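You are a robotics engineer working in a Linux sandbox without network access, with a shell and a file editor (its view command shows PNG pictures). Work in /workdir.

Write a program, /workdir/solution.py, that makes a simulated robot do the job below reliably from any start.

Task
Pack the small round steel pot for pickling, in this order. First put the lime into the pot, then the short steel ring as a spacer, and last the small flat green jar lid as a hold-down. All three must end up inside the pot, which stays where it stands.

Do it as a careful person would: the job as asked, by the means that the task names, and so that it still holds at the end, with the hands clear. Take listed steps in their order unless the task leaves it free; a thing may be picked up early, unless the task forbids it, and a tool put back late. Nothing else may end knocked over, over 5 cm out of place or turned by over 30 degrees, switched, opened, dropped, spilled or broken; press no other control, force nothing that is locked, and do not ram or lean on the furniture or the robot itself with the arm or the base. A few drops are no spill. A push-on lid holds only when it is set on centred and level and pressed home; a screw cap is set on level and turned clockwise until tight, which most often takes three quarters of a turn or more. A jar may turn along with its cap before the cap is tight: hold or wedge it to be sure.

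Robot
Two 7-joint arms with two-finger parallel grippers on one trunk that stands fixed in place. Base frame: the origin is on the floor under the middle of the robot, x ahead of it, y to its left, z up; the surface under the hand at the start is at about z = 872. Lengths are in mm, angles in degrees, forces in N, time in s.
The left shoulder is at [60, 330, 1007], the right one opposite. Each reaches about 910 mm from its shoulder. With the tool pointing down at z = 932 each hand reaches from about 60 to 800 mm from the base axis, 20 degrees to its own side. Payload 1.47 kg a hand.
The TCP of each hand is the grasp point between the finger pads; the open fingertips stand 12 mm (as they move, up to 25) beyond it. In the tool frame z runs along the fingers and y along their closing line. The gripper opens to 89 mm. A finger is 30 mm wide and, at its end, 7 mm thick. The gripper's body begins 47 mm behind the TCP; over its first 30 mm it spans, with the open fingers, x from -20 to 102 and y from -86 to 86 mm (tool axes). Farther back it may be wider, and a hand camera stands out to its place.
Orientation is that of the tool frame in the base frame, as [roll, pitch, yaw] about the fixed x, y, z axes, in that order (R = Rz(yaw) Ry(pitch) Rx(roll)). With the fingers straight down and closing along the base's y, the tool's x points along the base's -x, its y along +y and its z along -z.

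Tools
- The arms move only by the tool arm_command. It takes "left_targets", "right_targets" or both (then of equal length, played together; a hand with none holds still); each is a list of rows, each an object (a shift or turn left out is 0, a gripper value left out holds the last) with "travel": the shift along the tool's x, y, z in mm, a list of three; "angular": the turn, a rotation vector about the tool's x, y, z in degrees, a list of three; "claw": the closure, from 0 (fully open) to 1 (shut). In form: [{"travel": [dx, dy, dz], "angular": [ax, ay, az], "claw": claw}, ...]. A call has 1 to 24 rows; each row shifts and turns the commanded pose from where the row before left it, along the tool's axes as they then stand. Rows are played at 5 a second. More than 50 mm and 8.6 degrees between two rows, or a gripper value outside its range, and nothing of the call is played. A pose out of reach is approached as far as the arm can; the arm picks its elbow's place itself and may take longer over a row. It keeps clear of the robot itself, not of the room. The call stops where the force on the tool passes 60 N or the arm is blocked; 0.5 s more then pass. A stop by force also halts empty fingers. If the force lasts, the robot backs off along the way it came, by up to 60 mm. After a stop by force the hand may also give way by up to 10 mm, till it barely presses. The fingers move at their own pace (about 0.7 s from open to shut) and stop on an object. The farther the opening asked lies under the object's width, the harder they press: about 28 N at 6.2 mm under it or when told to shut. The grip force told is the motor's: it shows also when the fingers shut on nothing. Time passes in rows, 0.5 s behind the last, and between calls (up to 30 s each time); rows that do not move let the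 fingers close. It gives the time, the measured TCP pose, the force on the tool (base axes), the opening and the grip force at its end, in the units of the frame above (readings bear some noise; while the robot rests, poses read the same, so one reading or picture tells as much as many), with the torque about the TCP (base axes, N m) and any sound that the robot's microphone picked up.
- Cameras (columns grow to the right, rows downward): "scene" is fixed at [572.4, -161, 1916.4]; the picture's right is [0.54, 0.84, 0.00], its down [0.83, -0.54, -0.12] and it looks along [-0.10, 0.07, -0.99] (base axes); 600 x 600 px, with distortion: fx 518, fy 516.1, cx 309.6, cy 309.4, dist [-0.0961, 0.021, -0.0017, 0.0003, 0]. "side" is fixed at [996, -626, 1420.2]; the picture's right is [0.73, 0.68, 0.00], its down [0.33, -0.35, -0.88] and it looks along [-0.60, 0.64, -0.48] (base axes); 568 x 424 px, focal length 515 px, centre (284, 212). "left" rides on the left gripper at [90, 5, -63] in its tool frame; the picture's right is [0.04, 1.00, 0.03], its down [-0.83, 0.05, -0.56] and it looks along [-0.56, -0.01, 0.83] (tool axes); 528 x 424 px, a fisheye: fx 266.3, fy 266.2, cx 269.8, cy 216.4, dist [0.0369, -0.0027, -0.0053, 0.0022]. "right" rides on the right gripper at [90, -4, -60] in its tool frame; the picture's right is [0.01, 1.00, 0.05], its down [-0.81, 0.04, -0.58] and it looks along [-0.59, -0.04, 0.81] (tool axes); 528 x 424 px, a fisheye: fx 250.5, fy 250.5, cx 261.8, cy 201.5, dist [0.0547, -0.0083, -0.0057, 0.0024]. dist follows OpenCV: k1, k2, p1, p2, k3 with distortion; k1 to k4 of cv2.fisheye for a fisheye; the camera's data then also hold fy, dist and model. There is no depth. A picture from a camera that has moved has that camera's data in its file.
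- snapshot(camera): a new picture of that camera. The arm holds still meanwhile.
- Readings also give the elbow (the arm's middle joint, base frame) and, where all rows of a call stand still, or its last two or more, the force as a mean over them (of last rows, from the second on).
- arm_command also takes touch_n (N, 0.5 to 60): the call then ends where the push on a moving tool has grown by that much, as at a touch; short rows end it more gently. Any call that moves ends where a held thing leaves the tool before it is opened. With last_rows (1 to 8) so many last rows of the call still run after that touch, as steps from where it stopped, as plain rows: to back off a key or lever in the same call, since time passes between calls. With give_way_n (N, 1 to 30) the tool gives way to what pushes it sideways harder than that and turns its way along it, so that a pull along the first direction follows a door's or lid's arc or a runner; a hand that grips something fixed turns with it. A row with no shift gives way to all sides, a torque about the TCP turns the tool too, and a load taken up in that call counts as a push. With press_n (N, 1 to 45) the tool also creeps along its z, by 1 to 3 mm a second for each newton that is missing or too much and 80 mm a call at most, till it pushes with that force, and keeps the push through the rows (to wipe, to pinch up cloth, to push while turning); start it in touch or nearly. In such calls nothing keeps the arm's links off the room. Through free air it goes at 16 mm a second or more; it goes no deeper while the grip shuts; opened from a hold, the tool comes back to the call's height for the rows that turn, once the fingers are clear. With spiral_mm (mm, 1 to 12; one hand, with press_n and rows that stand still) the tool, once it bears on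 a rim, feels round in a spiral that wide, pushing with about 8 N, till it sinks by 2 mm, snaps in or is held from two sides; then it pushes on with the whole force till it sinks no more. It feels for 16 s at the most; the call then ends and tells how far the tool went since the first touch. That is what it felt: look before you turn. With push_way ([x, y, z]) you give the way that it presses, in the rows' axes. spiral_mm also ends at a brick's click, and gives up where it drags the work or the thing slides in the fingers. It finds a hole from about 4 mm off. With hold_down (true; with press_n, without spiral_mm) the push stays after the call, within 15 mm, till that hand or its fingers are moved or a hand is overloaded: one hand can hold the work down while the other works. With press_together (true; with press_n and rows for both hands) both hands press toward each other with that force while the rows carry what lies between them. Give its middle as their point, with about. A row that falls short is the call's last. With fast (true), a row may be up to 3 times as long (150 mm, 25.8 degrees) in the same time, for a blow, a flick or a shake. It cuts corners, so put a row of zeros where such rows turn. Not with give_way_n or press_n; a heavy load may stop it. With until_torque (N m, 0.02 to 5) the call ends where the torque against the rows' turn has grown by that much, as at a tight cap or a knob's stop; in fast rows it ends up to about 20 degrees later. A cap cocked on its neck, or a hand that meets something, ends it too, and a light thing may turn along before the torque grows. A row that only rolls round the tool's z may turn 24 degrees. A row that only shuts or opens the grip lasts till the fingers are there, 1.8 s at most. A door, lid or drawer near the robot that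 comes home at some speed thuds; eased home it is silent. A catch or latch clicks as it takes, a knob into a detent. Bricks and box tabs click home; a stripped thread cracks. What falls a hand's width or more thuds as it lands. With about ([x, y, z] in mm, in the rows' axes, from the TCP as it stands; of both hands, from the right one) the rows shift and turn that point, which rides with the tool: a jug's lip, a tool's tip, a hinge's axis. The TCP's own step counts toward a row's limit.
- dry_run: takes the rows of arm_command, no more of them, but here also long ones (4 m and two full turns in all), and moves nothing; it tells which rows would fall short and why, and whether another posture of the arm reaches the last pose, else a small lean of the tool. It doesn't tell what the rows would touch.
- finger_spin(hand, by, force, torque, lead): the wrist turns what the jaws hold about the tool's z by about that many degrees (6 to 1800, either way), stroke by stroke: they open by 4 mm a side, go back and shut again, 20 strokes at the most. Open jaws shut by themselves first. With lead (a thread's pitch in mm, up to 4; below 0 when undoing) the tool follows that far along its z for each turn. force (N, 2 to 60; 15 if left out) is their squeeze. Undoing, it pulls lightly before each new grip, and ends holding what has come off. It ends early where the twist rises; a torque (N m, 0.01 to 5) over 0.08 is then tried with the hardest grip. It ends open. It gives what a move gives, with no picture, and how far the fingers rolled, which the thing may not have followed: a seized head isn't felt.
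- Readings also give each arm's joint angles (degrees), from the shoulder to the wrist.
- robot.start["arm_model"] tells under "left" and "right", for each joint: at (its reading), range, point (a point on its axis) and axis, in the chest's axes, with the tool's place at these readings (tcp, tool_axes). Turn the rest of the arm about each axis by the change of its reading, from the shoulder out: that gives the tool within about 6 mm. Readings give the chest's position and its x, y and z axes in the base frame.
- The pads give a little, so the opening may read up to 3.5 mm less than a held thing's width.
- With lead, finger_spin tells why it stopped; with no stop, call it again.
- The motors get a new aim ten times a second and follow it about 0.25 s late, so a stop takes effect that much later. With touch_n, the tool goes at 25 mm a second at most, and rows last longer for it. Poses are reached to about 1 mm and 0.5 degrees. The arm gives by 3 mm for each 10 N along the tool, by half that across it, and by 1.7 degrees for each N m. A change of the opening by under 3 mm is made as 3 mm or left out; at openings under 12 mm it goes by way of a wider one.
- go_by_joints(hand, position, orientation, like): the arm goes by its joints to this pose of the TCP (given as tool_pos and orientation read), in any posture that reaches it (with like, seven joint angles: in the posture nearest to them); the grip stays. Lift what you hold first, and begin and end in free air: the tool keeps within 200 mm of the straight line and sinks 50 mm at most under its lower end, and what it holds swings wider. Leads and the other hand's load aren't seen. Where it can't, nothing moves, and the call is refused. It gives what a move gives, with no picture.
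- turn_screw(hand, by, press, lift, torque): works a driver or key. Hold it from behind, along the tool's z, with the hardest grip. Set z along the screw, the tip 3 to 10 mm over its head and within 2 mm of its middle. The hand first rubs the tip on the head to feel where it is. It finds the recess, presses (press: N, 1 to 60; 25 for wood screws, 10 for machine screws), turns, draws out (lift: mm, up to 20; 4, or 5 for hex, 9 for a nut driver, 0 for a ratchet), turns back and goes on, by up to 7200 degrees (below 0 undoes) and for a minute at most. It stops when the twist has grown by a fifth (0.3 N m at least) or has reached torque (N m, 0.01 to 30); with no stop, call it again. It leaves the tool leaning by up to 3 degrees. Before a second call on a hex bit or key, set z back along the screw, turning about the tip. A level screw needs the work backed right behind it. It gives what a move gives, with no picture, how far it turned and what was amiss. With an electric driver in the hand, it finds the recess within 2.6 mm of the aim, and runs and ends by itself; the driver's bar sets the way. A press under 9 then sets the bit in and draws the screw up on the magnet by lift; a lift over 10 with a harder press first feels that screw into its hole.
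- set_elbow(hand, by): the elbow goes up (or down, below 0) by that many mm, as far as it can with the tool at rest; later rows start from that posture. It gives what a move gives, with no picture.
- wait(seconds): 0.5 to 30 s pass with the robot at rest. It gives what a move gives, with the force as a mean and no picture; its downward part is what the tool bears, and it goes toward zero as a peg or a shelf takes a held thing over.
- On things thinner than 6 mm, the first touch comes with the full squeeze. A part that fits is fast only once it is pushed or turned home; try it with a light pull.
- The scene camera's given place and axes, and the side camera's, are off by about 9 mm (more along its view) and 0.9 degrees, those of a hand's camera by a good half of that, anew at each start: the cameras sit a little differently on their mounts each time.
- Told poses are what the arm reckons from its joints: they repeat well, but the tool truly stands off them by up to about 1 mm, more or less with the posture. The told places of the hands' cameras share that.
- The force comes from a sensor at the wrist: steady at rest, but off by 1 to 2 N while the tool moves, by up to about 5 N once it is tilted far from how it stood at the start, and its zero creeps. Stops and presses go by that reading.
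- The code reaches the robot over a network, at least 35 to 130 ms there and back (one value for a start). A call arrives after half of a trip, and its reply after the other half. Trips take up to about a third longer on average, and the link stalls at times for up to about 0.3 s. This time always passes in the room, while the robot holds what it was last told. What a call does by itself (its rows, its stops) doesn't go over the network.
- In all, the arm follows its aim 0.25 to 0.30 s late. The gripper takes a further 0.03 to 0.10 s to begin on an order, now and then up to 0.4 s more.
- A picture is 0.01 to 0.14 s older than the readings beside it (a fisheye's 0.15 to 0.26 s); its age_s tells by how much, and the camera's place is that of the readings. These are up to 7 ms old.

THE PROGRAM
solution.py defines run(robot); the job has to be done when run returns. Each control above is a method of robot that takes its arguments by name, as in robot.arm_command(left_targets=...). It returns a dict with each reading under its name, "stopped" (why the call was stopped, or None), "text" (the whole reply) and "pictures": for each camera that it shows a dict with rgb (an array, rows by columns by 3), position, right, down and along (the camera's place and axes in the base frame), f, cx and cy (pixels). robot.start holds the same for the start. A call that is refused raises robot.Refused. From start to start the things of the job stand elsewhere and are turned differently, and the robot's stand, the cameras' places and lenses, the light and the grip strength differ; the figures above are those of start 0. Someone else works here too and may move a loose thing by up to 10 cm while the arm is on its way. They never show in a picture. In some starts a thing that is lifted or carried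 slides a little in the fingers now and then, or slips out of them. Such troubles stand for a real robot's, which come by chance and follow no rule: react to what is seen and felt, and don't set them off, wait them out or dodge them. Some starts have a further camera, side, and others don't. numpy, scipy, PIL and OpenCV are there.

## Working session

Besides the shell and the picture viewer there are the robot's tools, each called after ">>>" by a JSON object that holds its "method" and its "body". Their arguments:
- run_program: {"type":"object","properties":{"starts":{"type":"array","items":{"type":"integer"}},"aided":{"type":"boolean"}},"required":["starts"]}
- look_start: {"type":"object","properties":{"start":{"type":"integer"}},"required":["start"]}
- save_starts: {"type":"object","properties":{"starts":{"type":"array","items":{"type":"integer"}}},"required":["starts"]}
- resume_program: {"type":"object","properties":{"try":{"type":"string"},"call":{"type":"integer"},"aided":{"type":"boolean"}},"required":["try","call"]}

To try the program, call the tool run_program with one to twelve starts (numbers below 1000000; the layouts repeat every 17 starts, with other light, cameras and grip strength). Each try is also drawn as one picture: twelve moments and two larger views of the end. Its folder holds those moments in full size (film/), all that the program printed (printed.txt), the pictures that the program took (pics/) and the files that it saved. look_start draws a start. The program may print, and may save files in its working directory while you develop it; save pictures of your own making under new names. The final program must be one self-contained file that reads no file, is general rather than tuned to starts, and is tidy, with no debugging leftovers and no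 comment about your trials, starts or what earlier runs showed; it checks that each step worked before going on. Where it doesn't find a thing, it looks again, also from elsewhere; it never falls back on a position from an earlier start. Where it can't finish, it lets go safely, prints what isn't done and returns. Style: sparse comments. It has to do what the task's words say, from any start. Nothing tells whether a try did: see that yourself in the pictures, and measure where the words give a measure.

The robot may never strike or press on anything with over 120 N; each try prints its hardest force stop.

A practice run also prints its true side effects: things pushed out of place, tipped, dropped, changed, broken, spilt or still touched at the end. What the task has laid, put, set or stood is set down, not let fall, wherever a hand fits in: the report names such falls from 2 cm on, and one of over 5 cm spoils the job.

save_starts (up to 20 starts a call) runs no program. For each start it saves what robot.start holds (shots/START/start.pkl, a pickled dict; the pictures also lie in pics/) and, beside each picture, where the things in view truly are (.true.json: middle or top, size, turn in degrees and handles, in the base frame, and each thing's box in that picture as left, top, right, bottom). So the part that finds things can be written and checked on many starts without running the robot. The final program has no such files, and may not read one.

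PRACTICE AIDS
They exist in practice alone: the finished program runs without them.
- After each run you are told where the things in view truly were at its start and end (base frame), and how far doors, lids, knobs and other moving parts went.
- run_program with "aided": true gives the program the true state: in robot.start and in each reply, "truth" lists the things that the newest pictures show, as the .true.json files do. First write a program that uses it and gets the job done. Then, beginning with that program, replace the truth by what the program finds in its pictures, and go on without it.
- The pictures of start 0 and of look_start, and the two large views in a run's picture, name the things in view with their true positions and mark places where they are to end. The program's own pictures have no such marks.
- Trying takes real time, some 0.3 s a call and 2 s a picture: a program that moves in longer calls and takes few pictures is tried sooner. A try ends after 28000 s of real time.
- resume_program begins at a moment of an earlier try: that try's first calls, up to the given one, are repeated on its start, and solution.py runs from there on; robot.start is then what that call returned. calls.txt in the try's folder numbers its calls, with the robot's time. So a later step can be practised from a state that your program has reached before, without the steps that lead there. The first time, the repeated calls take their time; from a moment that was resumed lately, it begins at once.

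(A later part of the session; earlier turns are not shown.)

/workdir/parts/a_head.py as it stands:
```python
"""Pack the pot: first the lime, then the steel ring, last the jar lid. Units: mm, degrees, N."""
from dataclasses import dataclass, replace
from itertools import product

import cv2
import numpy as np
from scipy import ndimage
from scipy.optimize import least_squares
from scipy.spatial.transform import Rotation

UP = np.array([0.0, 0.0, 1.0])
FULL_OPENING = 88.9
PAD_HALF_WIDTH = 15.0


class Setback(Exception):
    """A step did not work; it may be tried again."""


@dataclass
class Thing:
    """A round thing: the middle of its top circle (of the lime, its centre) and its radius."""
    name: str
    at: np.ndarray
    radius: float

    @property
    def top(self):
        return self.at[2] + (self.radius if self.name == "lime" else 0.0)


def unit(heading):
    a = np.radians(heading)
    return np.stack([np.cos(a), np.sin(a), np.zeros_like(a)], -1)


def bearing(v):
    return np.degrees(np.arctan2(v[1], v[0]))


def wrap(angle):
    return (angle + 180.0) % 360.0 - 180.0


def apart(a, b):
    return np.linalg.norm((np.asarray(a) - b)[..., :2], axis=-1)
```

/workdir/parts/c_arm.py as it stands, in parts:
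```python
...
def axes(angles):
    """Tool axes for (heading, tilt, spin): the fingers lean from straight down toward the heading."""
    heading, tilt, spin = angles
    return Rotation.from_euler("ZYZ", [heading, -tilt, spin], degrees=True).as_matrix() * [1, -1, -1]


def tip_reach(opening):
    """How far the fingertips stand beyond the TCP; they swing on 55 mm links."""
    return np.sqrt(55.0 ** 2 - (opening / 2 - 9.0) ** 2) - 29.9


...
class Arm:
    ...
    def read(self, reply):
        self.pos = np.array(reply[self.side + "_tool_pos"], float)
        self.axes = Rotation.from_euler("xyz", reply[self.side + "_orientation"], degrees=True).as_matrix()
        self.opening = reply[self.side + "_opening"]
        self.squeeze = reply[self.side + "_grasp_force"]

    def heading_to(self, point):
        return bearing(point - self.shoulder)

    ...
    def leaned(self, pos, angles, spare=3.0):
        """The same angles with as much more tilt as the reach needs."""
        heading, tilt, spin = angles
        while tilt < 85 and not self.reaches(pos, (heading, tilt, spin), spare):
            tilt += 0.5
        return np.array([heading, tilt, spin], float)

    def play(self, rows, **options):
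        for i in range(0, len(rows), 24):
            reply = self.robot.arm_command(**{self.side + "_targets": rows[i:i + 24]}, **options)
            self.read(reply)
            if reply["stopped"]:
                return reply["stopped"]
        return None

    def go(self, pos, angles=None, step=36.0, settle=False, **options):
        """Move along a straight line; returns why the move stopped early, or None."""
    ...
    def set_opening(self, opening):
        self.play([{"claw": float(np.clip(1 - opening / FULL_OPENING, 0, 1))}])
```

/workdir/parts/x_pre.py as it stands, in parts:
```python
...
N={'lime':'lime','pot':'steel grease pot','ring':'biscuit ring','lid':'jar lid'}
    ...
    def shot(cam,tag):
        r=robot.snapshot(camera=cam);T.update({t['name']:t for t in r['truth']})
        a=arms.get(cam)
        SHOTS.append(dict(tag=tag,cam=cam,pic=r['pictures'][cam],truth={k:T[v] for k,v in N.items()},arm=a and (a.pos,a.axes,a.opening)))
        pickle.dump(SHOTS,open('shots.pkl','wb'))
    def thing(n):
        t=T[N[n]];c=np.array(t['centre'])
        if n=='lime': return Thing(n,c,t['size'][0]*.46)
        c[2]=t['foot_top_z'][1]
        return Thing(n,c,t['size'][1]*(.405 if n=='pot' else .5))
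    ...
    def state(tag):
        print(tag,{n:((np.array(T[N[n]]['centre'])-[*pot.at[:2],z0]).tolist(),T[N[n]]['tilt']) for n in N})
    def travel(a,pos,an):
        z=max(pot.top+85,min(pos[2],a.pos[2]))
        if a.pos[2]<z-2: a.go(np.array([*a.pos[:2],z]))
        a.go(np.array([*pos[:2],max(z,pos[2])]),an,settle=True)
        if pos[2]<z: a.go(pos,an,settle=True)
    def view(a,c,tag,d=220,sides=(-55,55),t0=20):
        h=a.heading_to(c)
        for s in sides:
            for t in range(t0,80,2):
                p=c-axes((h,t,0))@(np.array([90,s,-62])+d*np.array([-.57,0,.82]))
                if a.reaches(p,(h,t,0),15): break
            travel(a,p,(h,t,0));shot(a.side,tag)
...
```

>>> {"method": "run_program", "body": {"starts": [0], "aided": true}}

```text
start 0: the program ran to its end; ended at 290 s after 268 calls; force stops 0; side effects: none; picture: runs/005_start0/film.png
truly, at the start (base frame, mm): lime middle [365.0, -244.0, 892.0], turned -124.0 degrees; steel grease pot middle [614.0, -190.0, 914.0], turned -153.0 degrees; biscuit ring middle [698.0, 124.0, 887.0], turned 166.0 degrees; jar lid middle [782.0, -72.0, 878.0], turned 75.0 degrees; soap pump middle [431.0, 401.0, 1029.0], slid to -0.0 (shut 0.0, open 15.0)
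truly, at the end (base frame, mm): lime middle [378.0, -230.0, 892.0], turned -116.0 degrees; steel grease pot middle [613.0, -191.0, 914.0], turned -147.0 degrees; biscuit ring middle [698.0, 124.0, 887.0], turned 166.0 degrees; jar lid middle [782.0, -72.0, 878.0], turned 75.0 degrees; soap pump middle [431.0, 401.0, 1029.0], slid to -0.0 (shut 0.0, open 15.0); disposal button middle [853.0, -391.0, 881.0], slid to -0.0 (shut 0.0, open 5.0); hand soap dispenser middle [420.0, 404.0, 937.0], turned 92.0 degrees; waffle maker plug middle [353.0, 642.0, 953.0], turned 93.0 degrees; mug middle [485.0, -459.0, 701.0], turned 59.0 degrees; waffle maker cord middle [429.0, 622.0, 884.0]
truly, parts that move: soap pump slides from 0 (shut) to 15 (open) mm: -0 at the start, -0 to -0 on the way, -0 at the end; dishwasher program dial turns from 0 (shut) to 240 (open) degrees: 0 at the start, 0 to 0 on the way, 0 at the end; disposal button slides from 0 (shut) to 5 (open) mm: -0 at the start, -0 to -0 on the way, -0 at the end
[(30, 50, 38.1, 38.1, 53, 17, 19.0), (23, 52, 43.9, 43.9, 52, 17, 20.0), (16, 52, 46.9, 46.9, 52, 13, 19.0)]
[(30, 72, 37.1, 36.4, 63, 21, 17.0), (23, 58, 47.3, 46.9, 58, 10, 20.0), (16, 58, 46.9, 46.9, 58, 11, 20.0)]
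[(30, 78, 36.4, 36.0, 64, 21, 17.0), (23, 69, 47.9, 47.9, 71, 19, 19.0), (16, 71, 47.3, 47.3, 71, 18, 20.0)]
[(30, 92, 43.9, 43.9, 91, 18, 20.0), (23, 91, 44.9, 44.9, 91, 17, 20.0), (16, 91, 44.9, 44.9, 92, 17, 20.0)]
[(30, 111, 42.8, 42.2, 110, 21, 17.0), (23, 110, 43.9, 43.9, 109, 11, 20.0), (16, 109, 43.9, 43.9, 108, 10, 20.0)]
[(30, 128, 42.5, 42.2, 131, 11, 17.0), (23, 131, 47.6, 47.6, 132, 16, 19.0), (16, 132, 47.9, 47.9, 132, 17, 20.0)]
[(30, 152, 42.5, 41.5, 153, 18, 18.0), (23, 156, 46.2, 46.2, 156, 12, 19.0), (16, 156, 46.2, 46.2, 156, 12, 19.0)]
[(30, 176, 39.4, 39.1, 176, 15, 18.0), (23, 179, 43.5, 43.5, -179, 12, 20.0), (16, -179, 43.9, 43.9, -178, 11, 20.0)]
[(30, -158, 40.1, 40.1, -157, 12, 20.0), (23, -157, 43.5, 43.5, -157, 11, 20.0), (16, -157, 44.9, 44.9, -158, 12, 20.0)]
167 [61.5, 53.7, 45.2] [613.0, -190.0, 914.0]
176 [61.5, 53.7, 45.9] [613.0, -190.0, 914.0]
-180 [61.2, 54.1, 46.2] [614.0, -191.0, 914.0]
-172 [60.9, 53.0, 45.2] [613.0, -191.0, 914.0]
```

```bash
cd /workdir; cat parts/a_head.py parts/c_arm.py parts/x_pre.py > solution.py; cat >> solution.py <<'E'
    a=min(arms.values(),key=lambda a:apart(a.shoulder,pot.at))
    view(a,pot.at,'pot',190)
    view(a,pot.at,'pot',150,(-40,0,40),34)
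    h=a.heading_to(pot.at)
    big=pot.radius>44
    for t in (0,20,34):
        an=(h,t,0);R=axes(an);out=[]
        for w in ((46,49,52,55,58,61,64,67) if big else (40,43,45,47,49,51,54,57)):
            a.set_opening(w-8);a.set_opening(w)
            travel(a,pot.at-R@[0,0,tip_reach(w)+16],an) if not out else a.go(pot.at-R@[0,0,tip_reach(w)+16],an,step=5)
            a.go(pot.at-R@[0,0,tip_reach(w)-50],an,step=3,touch_n=3.5)
            out.append((a.opening,round(float((a.pos-pot.at)@R[:,2]+tip_reach(w)))))
            a.go(pot.at-R@[0,0,tip_reach(w)+16],an,step=15)
        shot(a.side,'x');print(t,out,T[N['pot']]['centre']);pot=thing('pot')
    c=thing('lime').at;an=a.leaned(c+40*UP,(a.heading_to(c),0,0));R=axes(an)
    a.set_opening(80);travel(a,c-R@[0,0,23]+50*UP,an);a.go(c-R@[0,0,23],step=10);a.set_opening(0)
    travel(a,pot.at+30*UP,(h,0,0));shot(a.side,'x');state('b');a.set_opening(70);a.go(a.pos+60*UP);shot(a.side,'x');state('a')
E
```

```text
(no output)
```

>>> {"method": "run_program", "body": {"starts": [7,10], "aided": true}}

```text
start 7: the program ran to its end; ended at 273 s after 161 calls; force stops 0; side effects: lime broken; picture: runs/006_start7/film.png
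truly, at the start (base frame, mm): lime middle [582.0, -302.0, 999.0], turned 93.0 degrees; steel grease pot middle [608.0, -67.0, 1024.0], turned -36.0 degrees; biscuit ring middle [481.0, 119.0, 993.0], turned 135.0 degrees; jar lid middle [924.0, -148.0, 983.0], turned 93.0 degrees; dishwasher start button middle [398.0, -258.0, 849.0], slid to -0.0 (shut 0.0, open 2.0); dishwasher program dial middle [409.0, 42.0, 856.0], turned to 0.0 degrees (shut 0.0, open 240.0)
truly, at the end (base frame, mm): lime middle [604.0, -77.0, 1004.0], turned 105.0 degrees; steel grease pot middle [605.0, -69.0, 1024.0], turned -39.0 degrees; biscuit ring middle [481.0, 119.0, 993.0], turned 135.0 degrees; jar lid middle [924.0, -148.0, 983.0], turned 93.0 degrees; soap pump middle [610.0, 406.0, 1155.0], slid to -0.0 (shut 0.0, open 17.0); dishwasher program dial middle [409.0, 42.0, 856.0], turned to 0.0 degrees (shut 0.0, open 240.0); dishwasher start button middle [398.0, -258.0, 849.0], slid to -0.0 (shut 0.0, open 2.0); hand soap dispenser middle [598.0, 405.0, 1050.0], turned 113.0 degrees
truly, parts that move: dishwasher start button slides from 0 (shut) to 2 (open) mm: -0 at the start, -0 to -0 on the way, -0 at the end; dishwasher program dial turns from 0 (shut) to 240 (open) degrees: 0 at the start, 0 to 0 on the way, 0 at the end; soap pump slides from 0 (shut) to 17 (open) mm: -0 at the start, -0 to -0 on the way, -0 at the end; disposal button slides from 0 (shut) to 5 (open) mm: -0 at the start, -0 to -0 on the way, -0 at the end
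0 [(46.1, 46), (49.0, 45), (51.8, 44), (54.7, 42), (58.0, 10), (60.8, 9), (64.1, 8), (67.0, 2)] [608.0, -67.0, 1024.0]
20 [(46.1, 45), (49.0, 44), (51.5, 40), (54.7, 38), (58.0, 9), (60.8, 9), (64.1, 8), (67.0, 7)] [606.0, -68.0, 1024.0]
34 [(46.1, 44), (49.0, 36), (51.8, 35), (54.7, 33), (58.0, 8), (60.8, 8), (64.1, 7), (67.0, -3)] [605.0, -69.0, 1024.0]
b {'lime': ([2.0, -1.0, 99.0], 14), 'pot': ([0.0, 0.0, 47.0], 0), 'ring': ([-124.0, 188.0, 16.0], 0), 'lid': ([319.0, -79.0, 6.0], 0)}
a {'lime': ([-1.0, -8.0, 27.0], 11), 'pot': ([0.0, 0.0, 47.0], 0), 'ring': ([-124.0, 188.0, 16.0], 0), 'lid': ([319.0, -79.0, 6.0], 0)}

start 10: the program ran to its end; ended at 260 s after 161 calls; force stops 0; side effects: none; picture: runs/006_start10/film.png
truly, at the start (base frame, mm): lime middle [317.0, -171.0, 880.0], turned 120.0 degrees; steel grease pot middle [571.0, -58.0, 902.0], turned 21.0 degrees; biscuit ring middle [398.0, 167.0, 875.0], turned -138.0 degrees; jar lid middle [739.0, 4.0, 866.0], turned 89.0 degrees; soap pump middle [445.0, 514.0, 1016.0], slid to -0.0 (shut 0.0, open 15.0); hand soap dispenser middle [435.0, 510.0, 924.0], turned 130.0 degrees; batter jug middle [704.0, 452.0, 918.0], turned 28.0 degrees
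truly, at the end (base frame, mm): lime middle [576.0, -73.0, 887.0], turned 98.0 degrees; steel grease pot middle [570.0, -57.0, 902.0], turned 29.0 degrees; biscuit ring middle [398.0, 167.0, 875.0], turned -138.0 degrees; jar lid middle [739.0, 4.0, 866.0], turned 89.0 degrees; soap pump middle [445.0, 514.0, 1016.0], slid to -0.0 (shut 0.0, open 15.0); hand soap dispenser middle [435.0, 510.0, 924.0], turned 130.0 degrees; disposal button middle [825.0, -301.0, 869.0], slid to -0.0 (shut 0.0, open 5.0); waffle maker plug middle [333.0, 728.0, 941.0], turned 92.0 degrees
truly, parts that move: soap pump slides from 0 (shut) to 15 (open) mm: -0 at the start, -0 to -0 on the way, -0 at the end; disposal button slides from 0 (shut) to 5 (open) mm: -0 at the start, -0 to -0 on the way, -0 at the end
0 [(39.5, 44), (42.9, 42), (44.8, 42), (46.7, 9), (48.6, 9), (50.9, 8), (54.0, 8), (56.6, 2)] [572.0, -57.0, 902.0]
20 [(39.5, 41), (42.9, 38), (44.8, 38), (46.7, 9), (49.0, 8), (51.3, 8), (54.0, 7), (56.6, 7)] [570.0, -57.0, 902.0]
34 [(39.9, 38), (43.3, 36), (45.2, 34), (47.1, 8), (49.0, 7), (51.3, 7), (54.0, -6), (56.6, -6)] [570.0, -57.0, 902.0]
b {'lime': ([1.0, -1.0, 90.0], 18), 'pot': ([0.0, 0.0, 41.0], 0), 'ring': ([-172.0, 224.0, 14.0], 0), 'lid': ([169.0, 61.0, 5.0], 0)}
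a {'lime': ([6.0, -16.0, 26.0], 44), 'pot': ([0.0, 0.0, 41.0], 0), 'ring': ([-172.0, 224.0, 14.0], 0), 'lid': ([169.0, 61.0, 5.0], 0)}
```

```bash
cd /workdir; tail -8 runs/006_start7/calls.txt | cut -c1-250; cat parts/a_head.py parts/c_arm.py parts/x_pre.py > solution.py; cat >> solution.py <<'E'
    a=min(arms.values(),key=lambda a:apart(a.shoulder,pot.at))
    c=thing('lime').at;an=a.leaned(c+40*UP,(a.heading_to(c),0,0));R=axes(an)
    a.set_opening(80);travel(a,c-R@[0,0,23]+50*UP,an);a.go(c-R@[0,0,23],step=10);a.set_opening(0)
    print(a.opening,a.squeeze)
    p=a.pos;a.go(p+60*UP);robot.wait(seconds=6);a.go(p+UP,step=10);w=a.opening;print(a.opening,a.squeeze)
    for d in (-1.5,2,-1.5,5,-3,0.5,5):
        a.set_opening(w+d);print(d,a.opening,a.squeeze)
    a.set_opening(75);a.go(p+60*UP)
E
```

```text
154 264.2 s arm_command
155 266.0 s arm_command
156 268.9 s arm_command
157 270.7 s arm_command
158 270.8 s snapshot
159 271.9 s arm_command
160 273.3 s arm_command
161 273.4 s snapshot
```

>>> {"method": "run_program", "body": {"starts": [7], "aided": true}}

```text
start 7: the program ran to its end; ended at 47 s after 21 calls; force stops 0; side effects: lime broken; picture: runs/007_start7/film.png
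truly, at the start (base frame, mm): lime middle [582.0, -302.0, 999.0], turned 93.0 degrees; steel grease pot middle [608.0, -67.0, 1024.0], turned -36.0 degrees; biscuit ring middle [481.0, 119.0, 993.0], turned 135.0 degrees; jar lid middle [924.0, -148.0, 983.0], turned 93.0 degrees; dishwasher start button middle [398.0, -258.0, 849.0], slid to -0.0 (shut 0.0, open 2.0); dishwasher program dial middle [409.0, 42.0, 856.0], turned to 0.0 degrees (shut 0.0, open 240.0)
truly, at the end (base frame, mm): lime middle [583.0, -303.0, 999.0], turned 93.0 degrees; steel grease pot middle [608.0, -67.0, 1024.0], turned -36.0 degrees; biscuit ring middle [481.0, 119.0, 993.0], turned 135.0 degrees; jar lid middle [924.0, -148.0, 983.0], turned 93.0 degrees; dishwasher start button middle [398.0, -258.0, 849.0], slid to -0.0 (shut 0.0, open 2.0); soap pump middle [610.0, 406.0, 1155.0], slid to -0.0 (shut 0.0, open 17.0); mug middle [629.0, -590.0, 777.0], turned 29.0 degrees; hand soap dispenser middle [598.0, 405.0, 1050.0], turned 113.0 degrees; dishwasher program dial middle [409.0, 42.0, 856.0], turned to 0.0 degrees (shut 0.0, open 240.0)
truly, parts that move: dishwasher start button slides from 0 (shut) to 2 (open) mm: -0 at the start, -0 to -0 on the way, -0 at the end; dishwasher program dial turns from 0 (shut) to 240 (open) degrees: 0 at the start, 0 to 0 on the way, 0 at the end; soap pump slides from 0 (shut) to 17 (open) mm: -0 at the start, -0 to -0 on the way, -0 at the end; disposal button slides from 0 (shut) to 5 (open) mm: -0 at the start, -0 to -0 on the way, -0 at the end
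48.2 22.0
46.8 23.9
-1.5 47.5 5.2
2 47.5 4.9
-1.5 47.5 4.8
5 51.5 0.1
-3 46.8 8.7
0.5 48.2 2.7
5 52.6 0.0
```

```bash
cd /workdir; cat parts/a_head.py parts/c_arm.py parts/x_pre.py > solution.py; cat >> solution.py <<'E'
    a=arms['right'];sc=pot.radius/40.9
    def gentle(log=False):
        c=52*sc
        while c>25:
            a.set_opening(c)
            if log: print('   ',round(c,1),a.opening,a.squeeze)
            if a.squeeze>3.5: break
            c-=3.05
        return c
    c=thing('lime').at;h=a.heading_to(c)
    for dh in range(-90,90,30):
        an=(h+dh,0,0);out=[]
        a.set_opening(76)
        c=thing('lime').at
        a.go(np.array([*c[:2],z0+100]),an,settle=True)
        for tip in (27,23):
            c=thing('lime').at;y0=T['lime']['yaw']
            a.go(np.array([*c[:2],z0+tip*sc+23.2]),an,step=15)
            k=gentle(dh==-90 and tip==27);w=a.opening;f=a.squeeze;p=a.pos
            a.go(p+60*UP);a.go(p+8*UP);shot('right','g');t=T['lime']
            out.append((tip,round(wrap(h+dh-y0)),round(k,1),w,f,a.opening,a.squeeze,t['tilt'],t['centre'][2]-z0-8))
            a.go(p+UP,step=4)
            a.set_opening(70);shot('right','o')
        print(out)
        a.go(a.pos+40*UP)
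    c=thing('lime').at;a.go(np.array([*c[:2],z0+23*sc+23.2]),step=15);gentle()
    travel(a,pot.at+30*UP,(a.heading_to(pot.at),0,0));shot(a.side,'x');state('b');a.set_opening(70);a.go(a.pos+60*UP);shot(a.side,'x');state('a')
E
```

```text
(no output)
```

>>> {"method": "run_program", "body": {"starts": [7,10,0], "aided": true}}

```text
start 7: the program ran to its end; ended at 214 s after 183 calls; force stops 0; side effects: none; picture: runs/008_start7/film.png
truly, at the start (base frame, mm): lime middle [582.0, -302.0, 999.0], turned 93.0 degrees; steel grease pot middle [608.0, -67.0, 1024.0], turned -36.0 degrees; biscuit ring middle [481.0, 119.0, 993.0], turned 135.0 degrees; jar lid middle [924.0, -148.0, 983.0], turned 93.0 degrees; dishwasher start button middle [398.0, -258.0, 849.0], slid to -0.0 (shut 0.0, open 2.0); dishwasher program dial middle [409.0, 42.0, 856.0], turned to 0.0 degrees (shut 0.0, open 240.0)
truly, at the end (base frame, mm): lime middle [606.0, -80.0, 1003.0], turned -38.0 degrees; steel grease pot middle [608.0, -67.0, 1024.0], turned -36.0 degrees; biscuit ring middle [481.0, 119.0, 993.0], turned 135.0 degrees; jar lid middle [924.0, -148.0, 983.0], turned 93.0 degrees; soap pump middle [610.0, 406.0, 1155.0], slid to -0.0 (shut 0.0, open 17.0); dishwasher program dial middle [409.0, 42.0, 856.0], turned to 0.0 degrees (shut 0.0, open 240.0); dishwasher start button middle [398.0, -258.0, 849.0], slid to -0.0 (shut 0.0, open 2.0); hand soap dispenser middle [598.0, 405.0, 1050.0], turned 113.0 degrees
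truly, parts that move: dishwasher start button slides from 0 (shut) to 2 (open) mm: -0 at the start, -0 to -0 on the way, -0 at the end; dishwasher program dial turns from 0 (shut) to 240 (open) degrees: 0 at the start, 0 to 0 on the way, 0 at the end; soap pump slides from 0 (shut) to 17 (open) mm: -0 at the start, -0 to -0 on the way, -0 at the end; disposal button slides from 0 (shut) to 5 (open) mm: -0 at the start, -0 to -0 on the way, -0 at the end
    59.2 58.7 0.0
    56.2 56.2 0.0
    53.1 52.9 0.1
    50.1 50.0 0.0
    47.0 48.2 2.8
    44.0 47.5 7.8
[(27, -180, 44.0, 47.5, 7.8, 47.5, 7.2, 10, 22.0), (23, -179, 47.0, 49.3, 4.6, 49.7, 5.0, 11, 23.0)]
[(27, -148, 44.0, 47.2, 7.4, 46.4, 5.6, 14, 20.0), (23, -149, 47.0, 49.7, 7.5, 46.8, 0.1, 71, 15.0)]
[(27, -53, 47.0, 48.2, 3.7, 46.8, 0.1, 68, 15.0), (23, -49, 47.0, 50.4, 7.5, 50.4, 7.7, 68, 22.0)]
[(27, -19, 44.0, 46.4, 6.8, 46.4, 6.9, 68, 23.0), (23, -20, 44.0, 47.5, 7.9, 47.9, 8.3, 67, 22.0)]
[(27, 10, 47.0, 49.0, 3.8, 49.0, 2.4, 68, 22.0), (23, 10, 47.0, 50.0, 6.0, 50.0, 5.8, 68, 22.0)]
[(27, 40, 47.0, 48.2, 4.6, 48.2, 4.3, 68, 23.0), (23, 40, 47.0, 50.4, 7.5, 50.4, 7.6, 68, 22.0)]
b {'lime': ([-3.0, -13.0, 27.0], 70), 'pot': ([0.0, 0.0, 47.0], 0), 'ring': ([-127.0, 186.0, 16.0], 0), 'lid': ([316.0, -81.0, 6.0], 0)}
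a {'lime': ([-2.0, -13.0, 26.0], 71), 'pot': ([0.0, 0.0, 47.0], 0), 'ring': ([-127.0, 186.0, 16.0], 0), 'lid': ([316.0, -81.0, 6.0], 0)}

start 10: the program ran to its end; ended at 196 s after 165 calls; force stops 0; side effects: none; picture: runs/008_start10/film.png
truly, at the start (base frame, mm): lime middle [317.0, -171.0, 880.0], turned 120.0 degrees; steel grease pot middle [571.0, -58.0, 902.0], turned 21.0 degrees; biscuit ring middle [398.0, 167.0, 875.0], turned -138.0 degrees; jar lid middle [739.0, 4.0, 866.0], turned 89.0 degrees; soap pump middle [445.0, 514.0, 1016.0], slid to -0.0 (shut 0.0, open 15.0); hand soap dispenser middle [435.0, 510.0, 924.0], turned 130.0 degrees; batter jug middle [704.0, 452.0, 918.0], turned 28.0 degrees
truly, at the end (base frame, mm): lime middle [568.0, -52.0, 884.0], turned 76.0 degrees; steel grease pot middle [571.0, -58.0, 902.0], turned 21.0 degrees; biscuit ring middle [398.0, 167.0, 875.0], turned -138.0 degrees; jar lid middle [739.0, 4.0, 866.0], turned 89.0 degrees; soap pump middle [445.0, 514.0, 1016.0], slid to -0.0 (shut 0.0, open 15.0); hand soap dispenser middle [435.0, 510.0, 924.0], turned 130.0 degrees; disposal button middle [825.0, -301.0, 869.0], slid to -0.0 (shut 0.0, open 5.0); waffle maker plug middle [333.0, 728.0, 941.0], turned 92.0 degrees
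truly, parts that move: soap pump slides from 0 (shut) to 15 (open) mm: -0 at the start, -0 to -0 on the way, -0 at the end; disposal button slides from 0 (shut) to 5 (open) mm: -0 at the start, -0 to -0 on the way, -0 at the end
    52.0 52.1 0.0
    49.0 48.6 0.1
    45.9 46.0 0.1
    42.9 42.9 0.0
    39.8 42.2 9.4
[(27, -178, 39.8, 42.2, 9.4, 42.2, 9.5, 18, 18.0), (23, -179, 42.9, 44.5, 5.8, 44.5, 6.0, 11, 19.0)]
[(27, -148, 39.8, 42.6, 10.4, 42.6, 10.7, 11, 18.0), (23, -149, 42.9, 44.8, 8.1, 44.8, 9.0, 11, 19.0)]
[(27, -120, 39.8, 42.2, 8.8, 39.5, 0.1, 11, 11.0), (23, -124, 42.9, 44.8, 6.3, 42.9, 0.0, 18, 11.0)]
[(27, -96, 42.9, 45.2, 8.3, 45.2, 8.6, 17, 19.0), (23, -96, 45.9, 47.1, 3.7, 47.1, 4.0, 11, 19.0)]
[(27, -65, 42.9, 45.6, 9.3, 45.6, 9.0, 10, 20.0), (23, -65, 45.9, 46.7, 8.2, 46.0, 0.4, 18, 11.0)]
[(27, -41, 42.9, 46.0, 12.4, 45.6, 9.0, 16, 18.0), (23, -37, 45.9, 47.1, 5.7, 47.1, 5.4, 11, 19.0)]
b {'lime': ([0.0, -1.0, 87.0], 17), 'pot': ([0.0, 0.0, 41.0], 0), 'ring': ([-173.0, 225.0, 14.0], 0), 'lid': ([168.0, 62.0, 5.0], 0)}
a {'lime': ([-3.0, 6.0, 23.0], 18), 'pot': ([0.0, 0.0, 41.0], 0), 'ring': ([-173.0, 225.0, 14.0], 0), 'lid': ([168.0, 62.0, 5.0], 0)}

start 0: the program ran to its end; ended at 196 s after 168 calls; force stops 0; side effects: none; picture: runs/008_start0/film.png
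truly, at the start (base frame, mm): lime middle [365.0, -244.0, 892.0], turned -124.0 degrees; steel grease pot middle [614.0, -190.0, 914.0], turned -153.0 degrees; biscuit ring middle [698.0, 124.0, 887.0], turned 166.0 degrees; jar lid middle [782.0, -72.0, 878.0], turned 75.0 degrees; soap pump middle [431.0, 401.0, 1029.0], slid to -0.0 (shut 0.0, open 15.0)
truly, at the end (base frame, mm): lime middle [628.0, -179.0, 899.0], turned 64.0 degrees; steel grease pot middle [614.0, -190.0, 914.0], turned -153.0 degrees; biscuit ring middle [698.0, 124.0, 887.0], turned 166.0 degrees; jar lid middle [782.0, -72.0, 878.0], turned 75.0 degrees; soap pump middle [431.0, 401.0, 1029.0], slid to -0.0 (shut 0.0, open 15.0); hand soap dispenser middle [420.0, 404.0, 937.0], turned 92.0 degrees; disposal button middle [853.0, -391.0, 881.0], slid to -0.0 (shut 0.0, open 5.0); waffle maker plug middle [353.0, 642.0, 953.0], turned 93.0 degrees; waffle maker cord middle [429.0, 622.0, 884.0]
truly, parts that move: soap pump slides from 0 (shut) to 15 (open) mm: -0 at the start, -0 to -0 on the way, -0 at the end; dishwasher program dial turns from 0 (shut) to 240 (open) degrees: 0 at the start, 0 to 0 on the way, 0 at the end; disposal button slides from 0 (shut) to 5 (open) mm: -0 at the start, -0 to -0 on the way, -0 at the end
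    52.0 52.0 0.1
    49.0 49.0 0.0
    45.9 45.9 0.1
    42.9 43.2 16.8
[(27, 50, 42.9, 43.2, 16.8, 43.2, 0.1, 18, 12.0), (23, 50, 42.9, 45.9, 11.3, 41.1, 0.8, 15, 12.0)]
[(27, 82, 42.9, 45.2, 9.5, 45.2, 9.6, 18, 21.0), (23, 81, 45.9, 47.3, 3.6, 45.6, 0.1, 84, 14.0)]
[(27, 165, 39.8, 42.2, 9.1, 42.2, 9.3, 84, 22.0), (23, 165, 39.8, 42.8, 10.8, 38.8, 1.0, 76, 15.0)]
[(27, -162, 42.9, 44.5, 5.8, 41.5, 0.1, 84, 14.0), (23, -161, 45.9, 47.6, 7.3, 47.6, 7.8, 84, 21.0)]
[(27, -132, 39.8, 42.2, 8.5, 39.4, 0.0, 76, 14.0), (23, -177, 39.8, 42.8, 10.9, 41.5, 8.6, 74, 19.0)]
[(27, -107, 42.9, 43.9, 5.8, 43.9, 5.7, 84, 21.0), (23, -107, 42.9, 44.5, 4.0, 44.5, 4.1, 84, 22.0)]
b {'lime': ([-1.0, 0.0, 89.0], 81), 'pot': ([0.0, 0.0, 42.0], 0), 'ring': ([84.0, 314.0, 15.0], 0), 'lid': ([168.0, 118.0, 6.0], 0)}
a {'lime': ([14.0, 11.0, 27.0], 116), 'pot': ([0.0, 0.0, 42.0], 0), 'ring': ([84.0, 314.0, 15.0], 0), 'lid': ([168.0, 118.0, 6.0], 0)}
```

```bash
cd /workdir; cat parts/a_head.py parts/c_arm.py parts/x_pre.py > solution.py; cat >> solution.py <<'E'
    a=arms['right'];sc=pot.radius/40.9
    def gentle(F):
        c=52*sc
        while c>25:
            a.set_opening(c)
            if a.squeeze>1: a.play([{'travel':[0,0,0]}]*2)
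            if a.squeeze>F: break
            c-=3.05
        return c
    c=thing('lime').at;h=a.heading_to(c)
    for dh in range(-90,90,30):
        an=(h+dh,0,0)
        a.set_opening(76)
        c=thing('lime').at
        a.go(np.array([*c[:2],z0+100]),an,settle=True)
        for tip,F in ((23,3.5),(10,3.5),(23,9)):
            c=thing('lime').at;y0=T['lime']['yaw']
            a.go(np.array([*c[:2],z0+tip*sc+23.2]),an,step=15)
            k=gentle(F);w=a.opening;f=a.squeeze;p=a.pos
            s1=a.go(p+60*UP);z1=a.pos[2]-p[2];o1=(a.opening,a.squeeze);s2=a.go(p+8*UP);shot('right','g');t=T['lime']
            print(tip,F,round(wrap(h+dh-y0)),round(k,1),(w,f),o1,(a.opening,a.squeeze),t['tilt'],t['centre'][2]-z0-8,round(z1),s1 and s1[:90],s2 and s2[:90])
            a.go(p+UP,step=4)
            a.set_opening(70);shot('right','o')
        a.go(a.pos+40*UP)
E
```

```text
(no output)
```

>>> {"method": "run_program", "body": {"starts": [10,0], "aided": true}}

```text
start 10: the program ran to its end; ended at 274 s after 244 calls; force stops 0; side effects: none; picture: runs/009_start10/film.png
truly, at the start (base frame, mm): lime middle [317.0, -171.0, 880.0], turned 120.0 degrees; steel grease pot middle [571.0, -58.0, 902.0], turned 21.0 degrees; biscuit ring middle [398.0, 167.0, 875.0], turned -138.0 degrees; jar lid middle [739.0, 4.0, 866.0], turned 89.0 degrees; soap pump middle [445.0, 514.0, 1016.0], slid to -0.0 (shut 0.0, open 15.0); hand soap dispenser middle [435.0, 510.0, 924.0], turned 130.0 degrees; batter jug middle [704.0, 452.0, 918.0], turned 28.0 degrees
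truly, at the end (base frame, mm): lime middle [315.0, -178.0, 880.0], turned 123.0 degrees; steel grease pot middle [571.0, -58.0, 902.0], turned 21.0 degrees; biscuit ring middle [398.0, 167.0, 875.0], turned -138.0 degrees; jar lid middle [739.0, 4.0, 866.0], turned 89.0 degrees; soap pump middle [445.0, 514.0, 1016.0], slid to -0.0 (shut 0.0, open 15.0); hand soap dispenser middle [435.0, 510.0, 924.0], turned 130.0 degrees; mug middle [492.0, -449.0, 687.0], turned 107.0 degrees; waffle maker plug middle [333.0, 728.0, 941.0], turned 92.0 degrees
truly, parts that move: soap pump slides from 0 (shut) to 15 (open) mm: -0 at the start, -0 to -0 on the way, -0 at the end
23 3.5 -178 42.9 (44.1, 3.9) (44.1, 4.0) (44.1, 3.8) 18 19.0 60 None None
10 3.5 -178 42.9 (45.2, 10.0) (45.2, 9.5) (45.2, 10.0) 18 19.0 60 None None
23 9 -177 39.8 (43.3, 14.1) (43.3, 14.3) (43.3, 13.8) 11 19.0 60 None None
23 3.5 -147 42.9 (44.8, 8.4) (44.8, 8.3) (44.8, 8.1) 11 19.0 60 None None
10 3.5 -147 45.9 (47.5, 7.4) (47.5, 7.0) (47.5, 7.6) 11 19.0 60 None None
23 9 -148 39.8 (44.5, 15.9) (44.5, 15.2) (44.5, 16.0) 11 19.0 60 None None
23 3.5 -119 42.9 (44.8, 5.9) (42.2, 0.0) (42.2, 0.0) 18 11.0 40 stopped in row 3 (right hand): the held thing left the tool; the commanded pose is now the None
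10 3.5 -122 49.0 (50.9, 6.2) (50.9, 6.3) (50.9, 5.9) 17 19.0 60 None None
23 9 -121 42.9 (45.6, 11.9) (45.6, 12.3) (45.6, 12.1) 18 19.0 61 None None
23 3.5 -94 45.9 (47.1, 6.1) (47.1, 6.0) (47.1, 5.7) 11 19.0 60 None None
10 3.5 -94 42.9 (46.4, 13.8) (46.4, 13.5) (46.4, 13.6) 14 20.0 60 None None
23 9 -93 42.9 (46.4, 13.4) (46.4, 13.8) (46.4, 13.3) 11 20.0 60 None None
23 3.5 -64 45.9 (47.5, 5.5) (47.5, 5.4) (47.5, 5.3) 15 19.0 60 None None
10 3.5 -64 42.9 (46.4, 12.0) (46.4, 12.4) (46.4, 12.5) 11 19.0 60 None None
23 9 -65 42.9 (46.4, 13.4) (46.4, 13.3) (46.4, 13.4) 15 18.0 60 None None
23 3.5 -36 42.9 (46.4, 13.9) (46.0, 9.2) (46.0, 8.7) 12 18.0 60 None None
10 3.5 -34 45.9 (47.9, 8.7) (47.9, 8.2) (47.9, 8.1) 17 19.0 59 None None
23 9 -32 42.9 (46.4, 14.2) (46.0, 12.1) (46.0, 12.6) 11 18.0 60 None None

start 0: the program ran to its end; ended at 271 s after 246 calls; force stops 0; side effects: none; picture: runs/009_start0/film.png
truly, at the start (base frame, mm): lime middle [365.0, -244.0, 892.0], turned -124.0 degrees; steel grease pot middle [614.0, -190.0, 914.0], turned -153.0 degrees; biscuit ring middle [698.0, 124.0, 887.0], turned 166.0 degrees; jar lid middle [782.0, -72.0, 878.0], turned 75.0 degrees; soap pump middle [431.0, 401.0, 1029.0], slid to -0.0 (shut 0.0, open 15.0)
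truly, at the end (base frame, mm): lime middle [373.0, -228.0, 892.0], turned -126.0 degrees; steel grease pot middle [614.0, -190.0, 914.0], turned -153.0 degrees; biscuit ring middle [698.0, 124.0, 887.0], turned 166.0 degrees; jar lid middle [782.0, -72.0, 878.0], turned 75.0 degrees; soap pump middle [431.0, 401.0, 1029.0], slid to -0.0 (shut 0.0, open 15.0); hand soap dispenser middle [420.0, 404.0, 937.0], turned 92.0 degrees; mug middle [485.0, -459.0, 701.0], turned 59.0 degrees; waffle maker plug middle [353.0, 642.0, 953.0], turned 93.0 degrees; waffle maker cord middle [429.0, 622.0, 884.0]
truly, parts that move: soap pump slides from 0 (shut) to 15 (open) mm: -0 at the start, -0 to -0 on the way, -0 at the end; dishwasher program dial turns from 0 (shut) to 240 (open) degrees: 0 at the start, 0 to 0 on the way, 0 at the end
23 3.5 50 42.9 (45.6, 10.6) (41.1, 0.0) (41.1, 0.0) 11 12.0 46 stopped in row 3 (right hand): the held thing left the tool; the commanded pose is now the None
10 3.5 53 49.0 (50.7, 6.0) (50.7, 6.2) (50.7, 6.5) 18 20.0 60 None None
23 9 53 42.9 (45.6, 10.8) (45.6, 11.5) (45.6, 12.2) 11 20.0 60 None None
23 3.5 82 45.9 (47.3, 4.9) (45.2, 0.0) (45.2, 0.1) 18 12.0 41 stopped in row 3 (right hand): the held thing left the tool; the commanded pose is now the None
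10 3.5 77 45.9 (47.6, 7.3) (47.6, 6.7) (47.6, 6.0) 10 19.0 60 None None
23 9 74 42.9 (45.6, 11.7) (45.2, 9.5) (45.2, 10.6) 20 19.0 60 None None
23 3.5 104 42.9 (45.6, 9.9) (45.6, 9.8) (45.6, 9.6) 11 20.0 60 None None
10 3.5 105 42.9 (45.2, 8.9) (45.2, 9.0) (45.2, 8.6) 11 19.0 60 None None
23 9 106 42.9 (45.2, 10.3) (45.2, 9.8) (45.2, 10.4) 11 21.0 60 None None
23 3.5 137 45.9 (47.9, 6.0) (47.9, 6.1) (47.9, 6.5) 11 20.0 60 None None
10 3.5 139 45.9 (48.3, 6.8) (48.3, 6.3) (48.3, 6.5) 11 21.0 60 None None
23 9 140 42.9 (46.9, 13.5) (42.8, 0.1) (45.2, 3.4) 12 12.0 50 stopped in row 4 (right hand): the held thing left the tool; the commanded pose is now the None
23 3.5 175 42.9 (44.5, 6.6) (41.5, 0.0) (42.2, 0.8) 13 12.0 41 stopped in row 3 (right hand): the held thing left the tool; the commanded pose is now the None
10 3.5 -178 42.9 (45.2, 9.4) (45.2, 9.0) (45.2, 9.6) 11 20.0 60 None None
23 9 -178 39.8 (43.5, 15.6) (43.2, 15.8) (43.2, 15.2) 11 20.0 60 None None
23 3.5 -148 42.9 (45.2, 10.0) (45.2, 9.9) (45.2, 9.7) 12 20.0 61 None None
10 3.5 -148 45.9 (47.9, 6.5) (45.2, 0.1) (45.9, 1.8) 11 12.0 53 stopped in row 4 (right hand): the held thing left the tool; the commanded pose is now the None
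23 9 -158 39.8 (44.5, 15.2) (44.5, 14.8) (44.5, 15.5) 12 20.0 59 None None
```

```bash
cd /workdir; sed -i 's/for tip,F in ((23,3.5),(10,3.5),(23,9)):/for tip,F in ((10,22),(17,22),(17,7),(10,7)):/; s/s1 and s1\[:90\],s2 and s2\[:90\]/s1 and s1[:17],s2 and s2[:17]/; s/s1=a.go(p+60\*UP)/s1=a.go(p+80*UP,step=6)/' solution.py
```

```text
(no output)
```

>>> {"method": "run_program", "body": {"starts": [0], "aided": true}}

```text
start 0: the program ran to its end; ended at 427 s after 355 calls; force stops 0; side effects: none; picture: runs/010_start0/film.png
truly, at the start (base frame, mm): lime middle [365.0, -244.0, 892.0], turned -124.0 degrees; steel grease pot middle [614.0, -190.0, 914.0], turned -153.0 degrees; biscuit ring middle [698.0, 124.0, 887.0], turned 166.0 degrees; jar lid middle [782.0, -72.0, 878.0], turned 75.0 degrees; soap pump middle [431.0, 401.0, 1029.0], slid to -0.0 (shut 0.0, open 15.0)
truly, at the end (base frame, mm): lime middle [369.0, -260.0, 892.0], turned -134.0 degrees; steel grease pot middle [614.0, -190.0, 914.0], turned -153.0 degrees; biscuit ring middle [698.0, 124.0, 887.0], turned 166.0 degrees; jar lid middle [782.0, -72.0, 878.0], turned 75.0 degrees; soap pump middle [431.0, 401.0, 1029.0], slid to -0.0 (shut 0.0, open 15.0); mug middle [485.0, -459.0, 701.0], turned 59.0 degrees; hand soap dispenser middle [420.0, 404.0, 937.0], turned 92.0 degrees; waffle maker plug middle [353.0, 642.0, 953.0], turned 93.0 degrees; waffle maker cord middle [429.0, 622.0, 884.0]
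truly, parts that move: soap pump slides from 0 (shut) to 15 (open) mm: -0 at the start, -0 to -0 on the way, -0 at the end; dishwasher program dial turns from 0 (shut) to 240 (open) degrees: 0 at the start, 0 to 0 on the way, 0 at the end
10 22 50 42.9 (49.3, 25.3) (49.3, 24.6) (49.3, 24.3) 17 20.0 80 None None
17 22 50 39.8 (47.3, 25.5) (46.9, 24.7) (46.9, 25.2) 15 20.0 79 None None
17 7 50 45.9 (49.0, 8.7) (47.6, 6.0) (47.6, 6.4) 13 18.0 80 None None
10 7 51 45.9 (49.3, 11.8) (47.3, 3.6) (47.3, 3.5) 3 16.0 80 None None
10 22 86 39.8 (46.2, 25.0) (46.2, 25.5) (45.6, 17.8) 17 20.0 79 None None
17 22 91 39.8 (45.9, 25.2) (45.9, 25.7) (45.9, 25.5) 11 20.0 80 None None
17 7 92 42.9 (46.2, 13.8) (46.2, 14.0) (46.2, 13.7) 11 20.0 79 None None
10 7 93 42.9 (46.2, 12.4) (46.2, 12.7) (46.2, 12.2) 10 20.0 80 None None
10 22 124 39.8 (46.9, 25.7) (45.6, 23.5) (45.9, 24.1) 11 19.0 80 None None
17 22 123 39.8 (46.9, 25.3) (46.9, 24.7) (46.9, 25.2) 11 20.0 80 None None
17 7 121 45.9 (47.6, 7.6) (47.6, 3.9) (47.6, 3.6) 11 19.0 80 None None
10 7 119 42.9 (46.9, 12.9) (46.9, 13.6) (46.9, 13.1) 11 20.0 80 None None
10 22 149 39.8 (46.9, 25.9) (46.9, 25.0) (46.9, 25.3) 11 19.0 80 None None
17 22 150 39.8 (46.9, 25.7) (46.2, 24.7) (46.2, 24.6) 19 21.0 80 None None
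17 7 154 45.9 (47.6, 7.8) (47.6, 7.2) (47.6, 4.2) 12 19.0 80 None None
10 7 155 42.9 (46.9, 13.8) (46.9, 14.3) (46.9, 13.2) 18 19.0 80 None None
10 22 -171 36.8 (44.9, 26.3) (44.9, 25.6) (44.9, 25.7) 11 21.0 79 None None
17 22 -173 36.8 (44.9, 26.0) (44.5, 25.7) (44.5, 25.8) 11 20.0 80 None None
17 7 -172 42.9 (45.6, 10.4) (45.6, 9.3) (45.6, 9.8) 13 19.0 80 None None
10 7 -173 42.9 (45.9, 10.7) (45.6, 10.9) (45.6, 10.8) 11 19.0 80 None None
10 22 -143 39.8 (46.9, 25.7) (46.2, 23.5) (46.2, 23.7) 9 19.0 79 None None
17 22 -148 39.8 (46.2, 26.5) (46.2, 25.4) (46.2, 26.4) 18 20.0 80 None None
17 7 -148 42.9 (45.9, 12.8) (45.9, 13.0) (45.9, 13.0) 11 20.0 80 None None
10 7 -149 42.9 (47.3, 15.8) (46.2, 11.8) (46.2, 11.2) 9 19.0 80 None None
```

```bash
cd /workdir; cat parts/a_head.py parts/c_arm.py parts/x_pre.py > solution.py; cat >> solution.py <<'E'
    shot('scene','parked')
    a=min(arms.values(),key=lambda a:apart(a.shoulder,pot.at));sc=pot.radius/40.9
    view(a,pot.at,'pot',170,(-45,45),30)
    for n in ('ring','lid','lime'): view(a,thing(n).at,n,235,(-55,55),26)
    c=thing('lime').at;an=a.leaned(c+40*UP,(a.heading_to(c),0,0));R=axes(an)
    a.set_opening(80);travel(a,c-R@[0,0,18]+50*UP,an);shot(a.side,'lime low');c=thing('lime').at;a.go(c-R@[0,0,18],step=10)
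    k=53*sc;out=[]
    while k>25 and a.squeeze<17:
        a.set_opening(k)
        if a.squeeze>1: out.append((round(float(k),1),a.opening,a.squeeze))
        k-=3.05
    p=a.pos;a.go(p+10*UP,step=5);a.read(robot.wait(seconds=12));print(out,a.opening,a.squeeze);a.go(p+UP,step=5)
    a.set_opening(75);a.go(p+60*UP)
E
```

```text
(no output)
```

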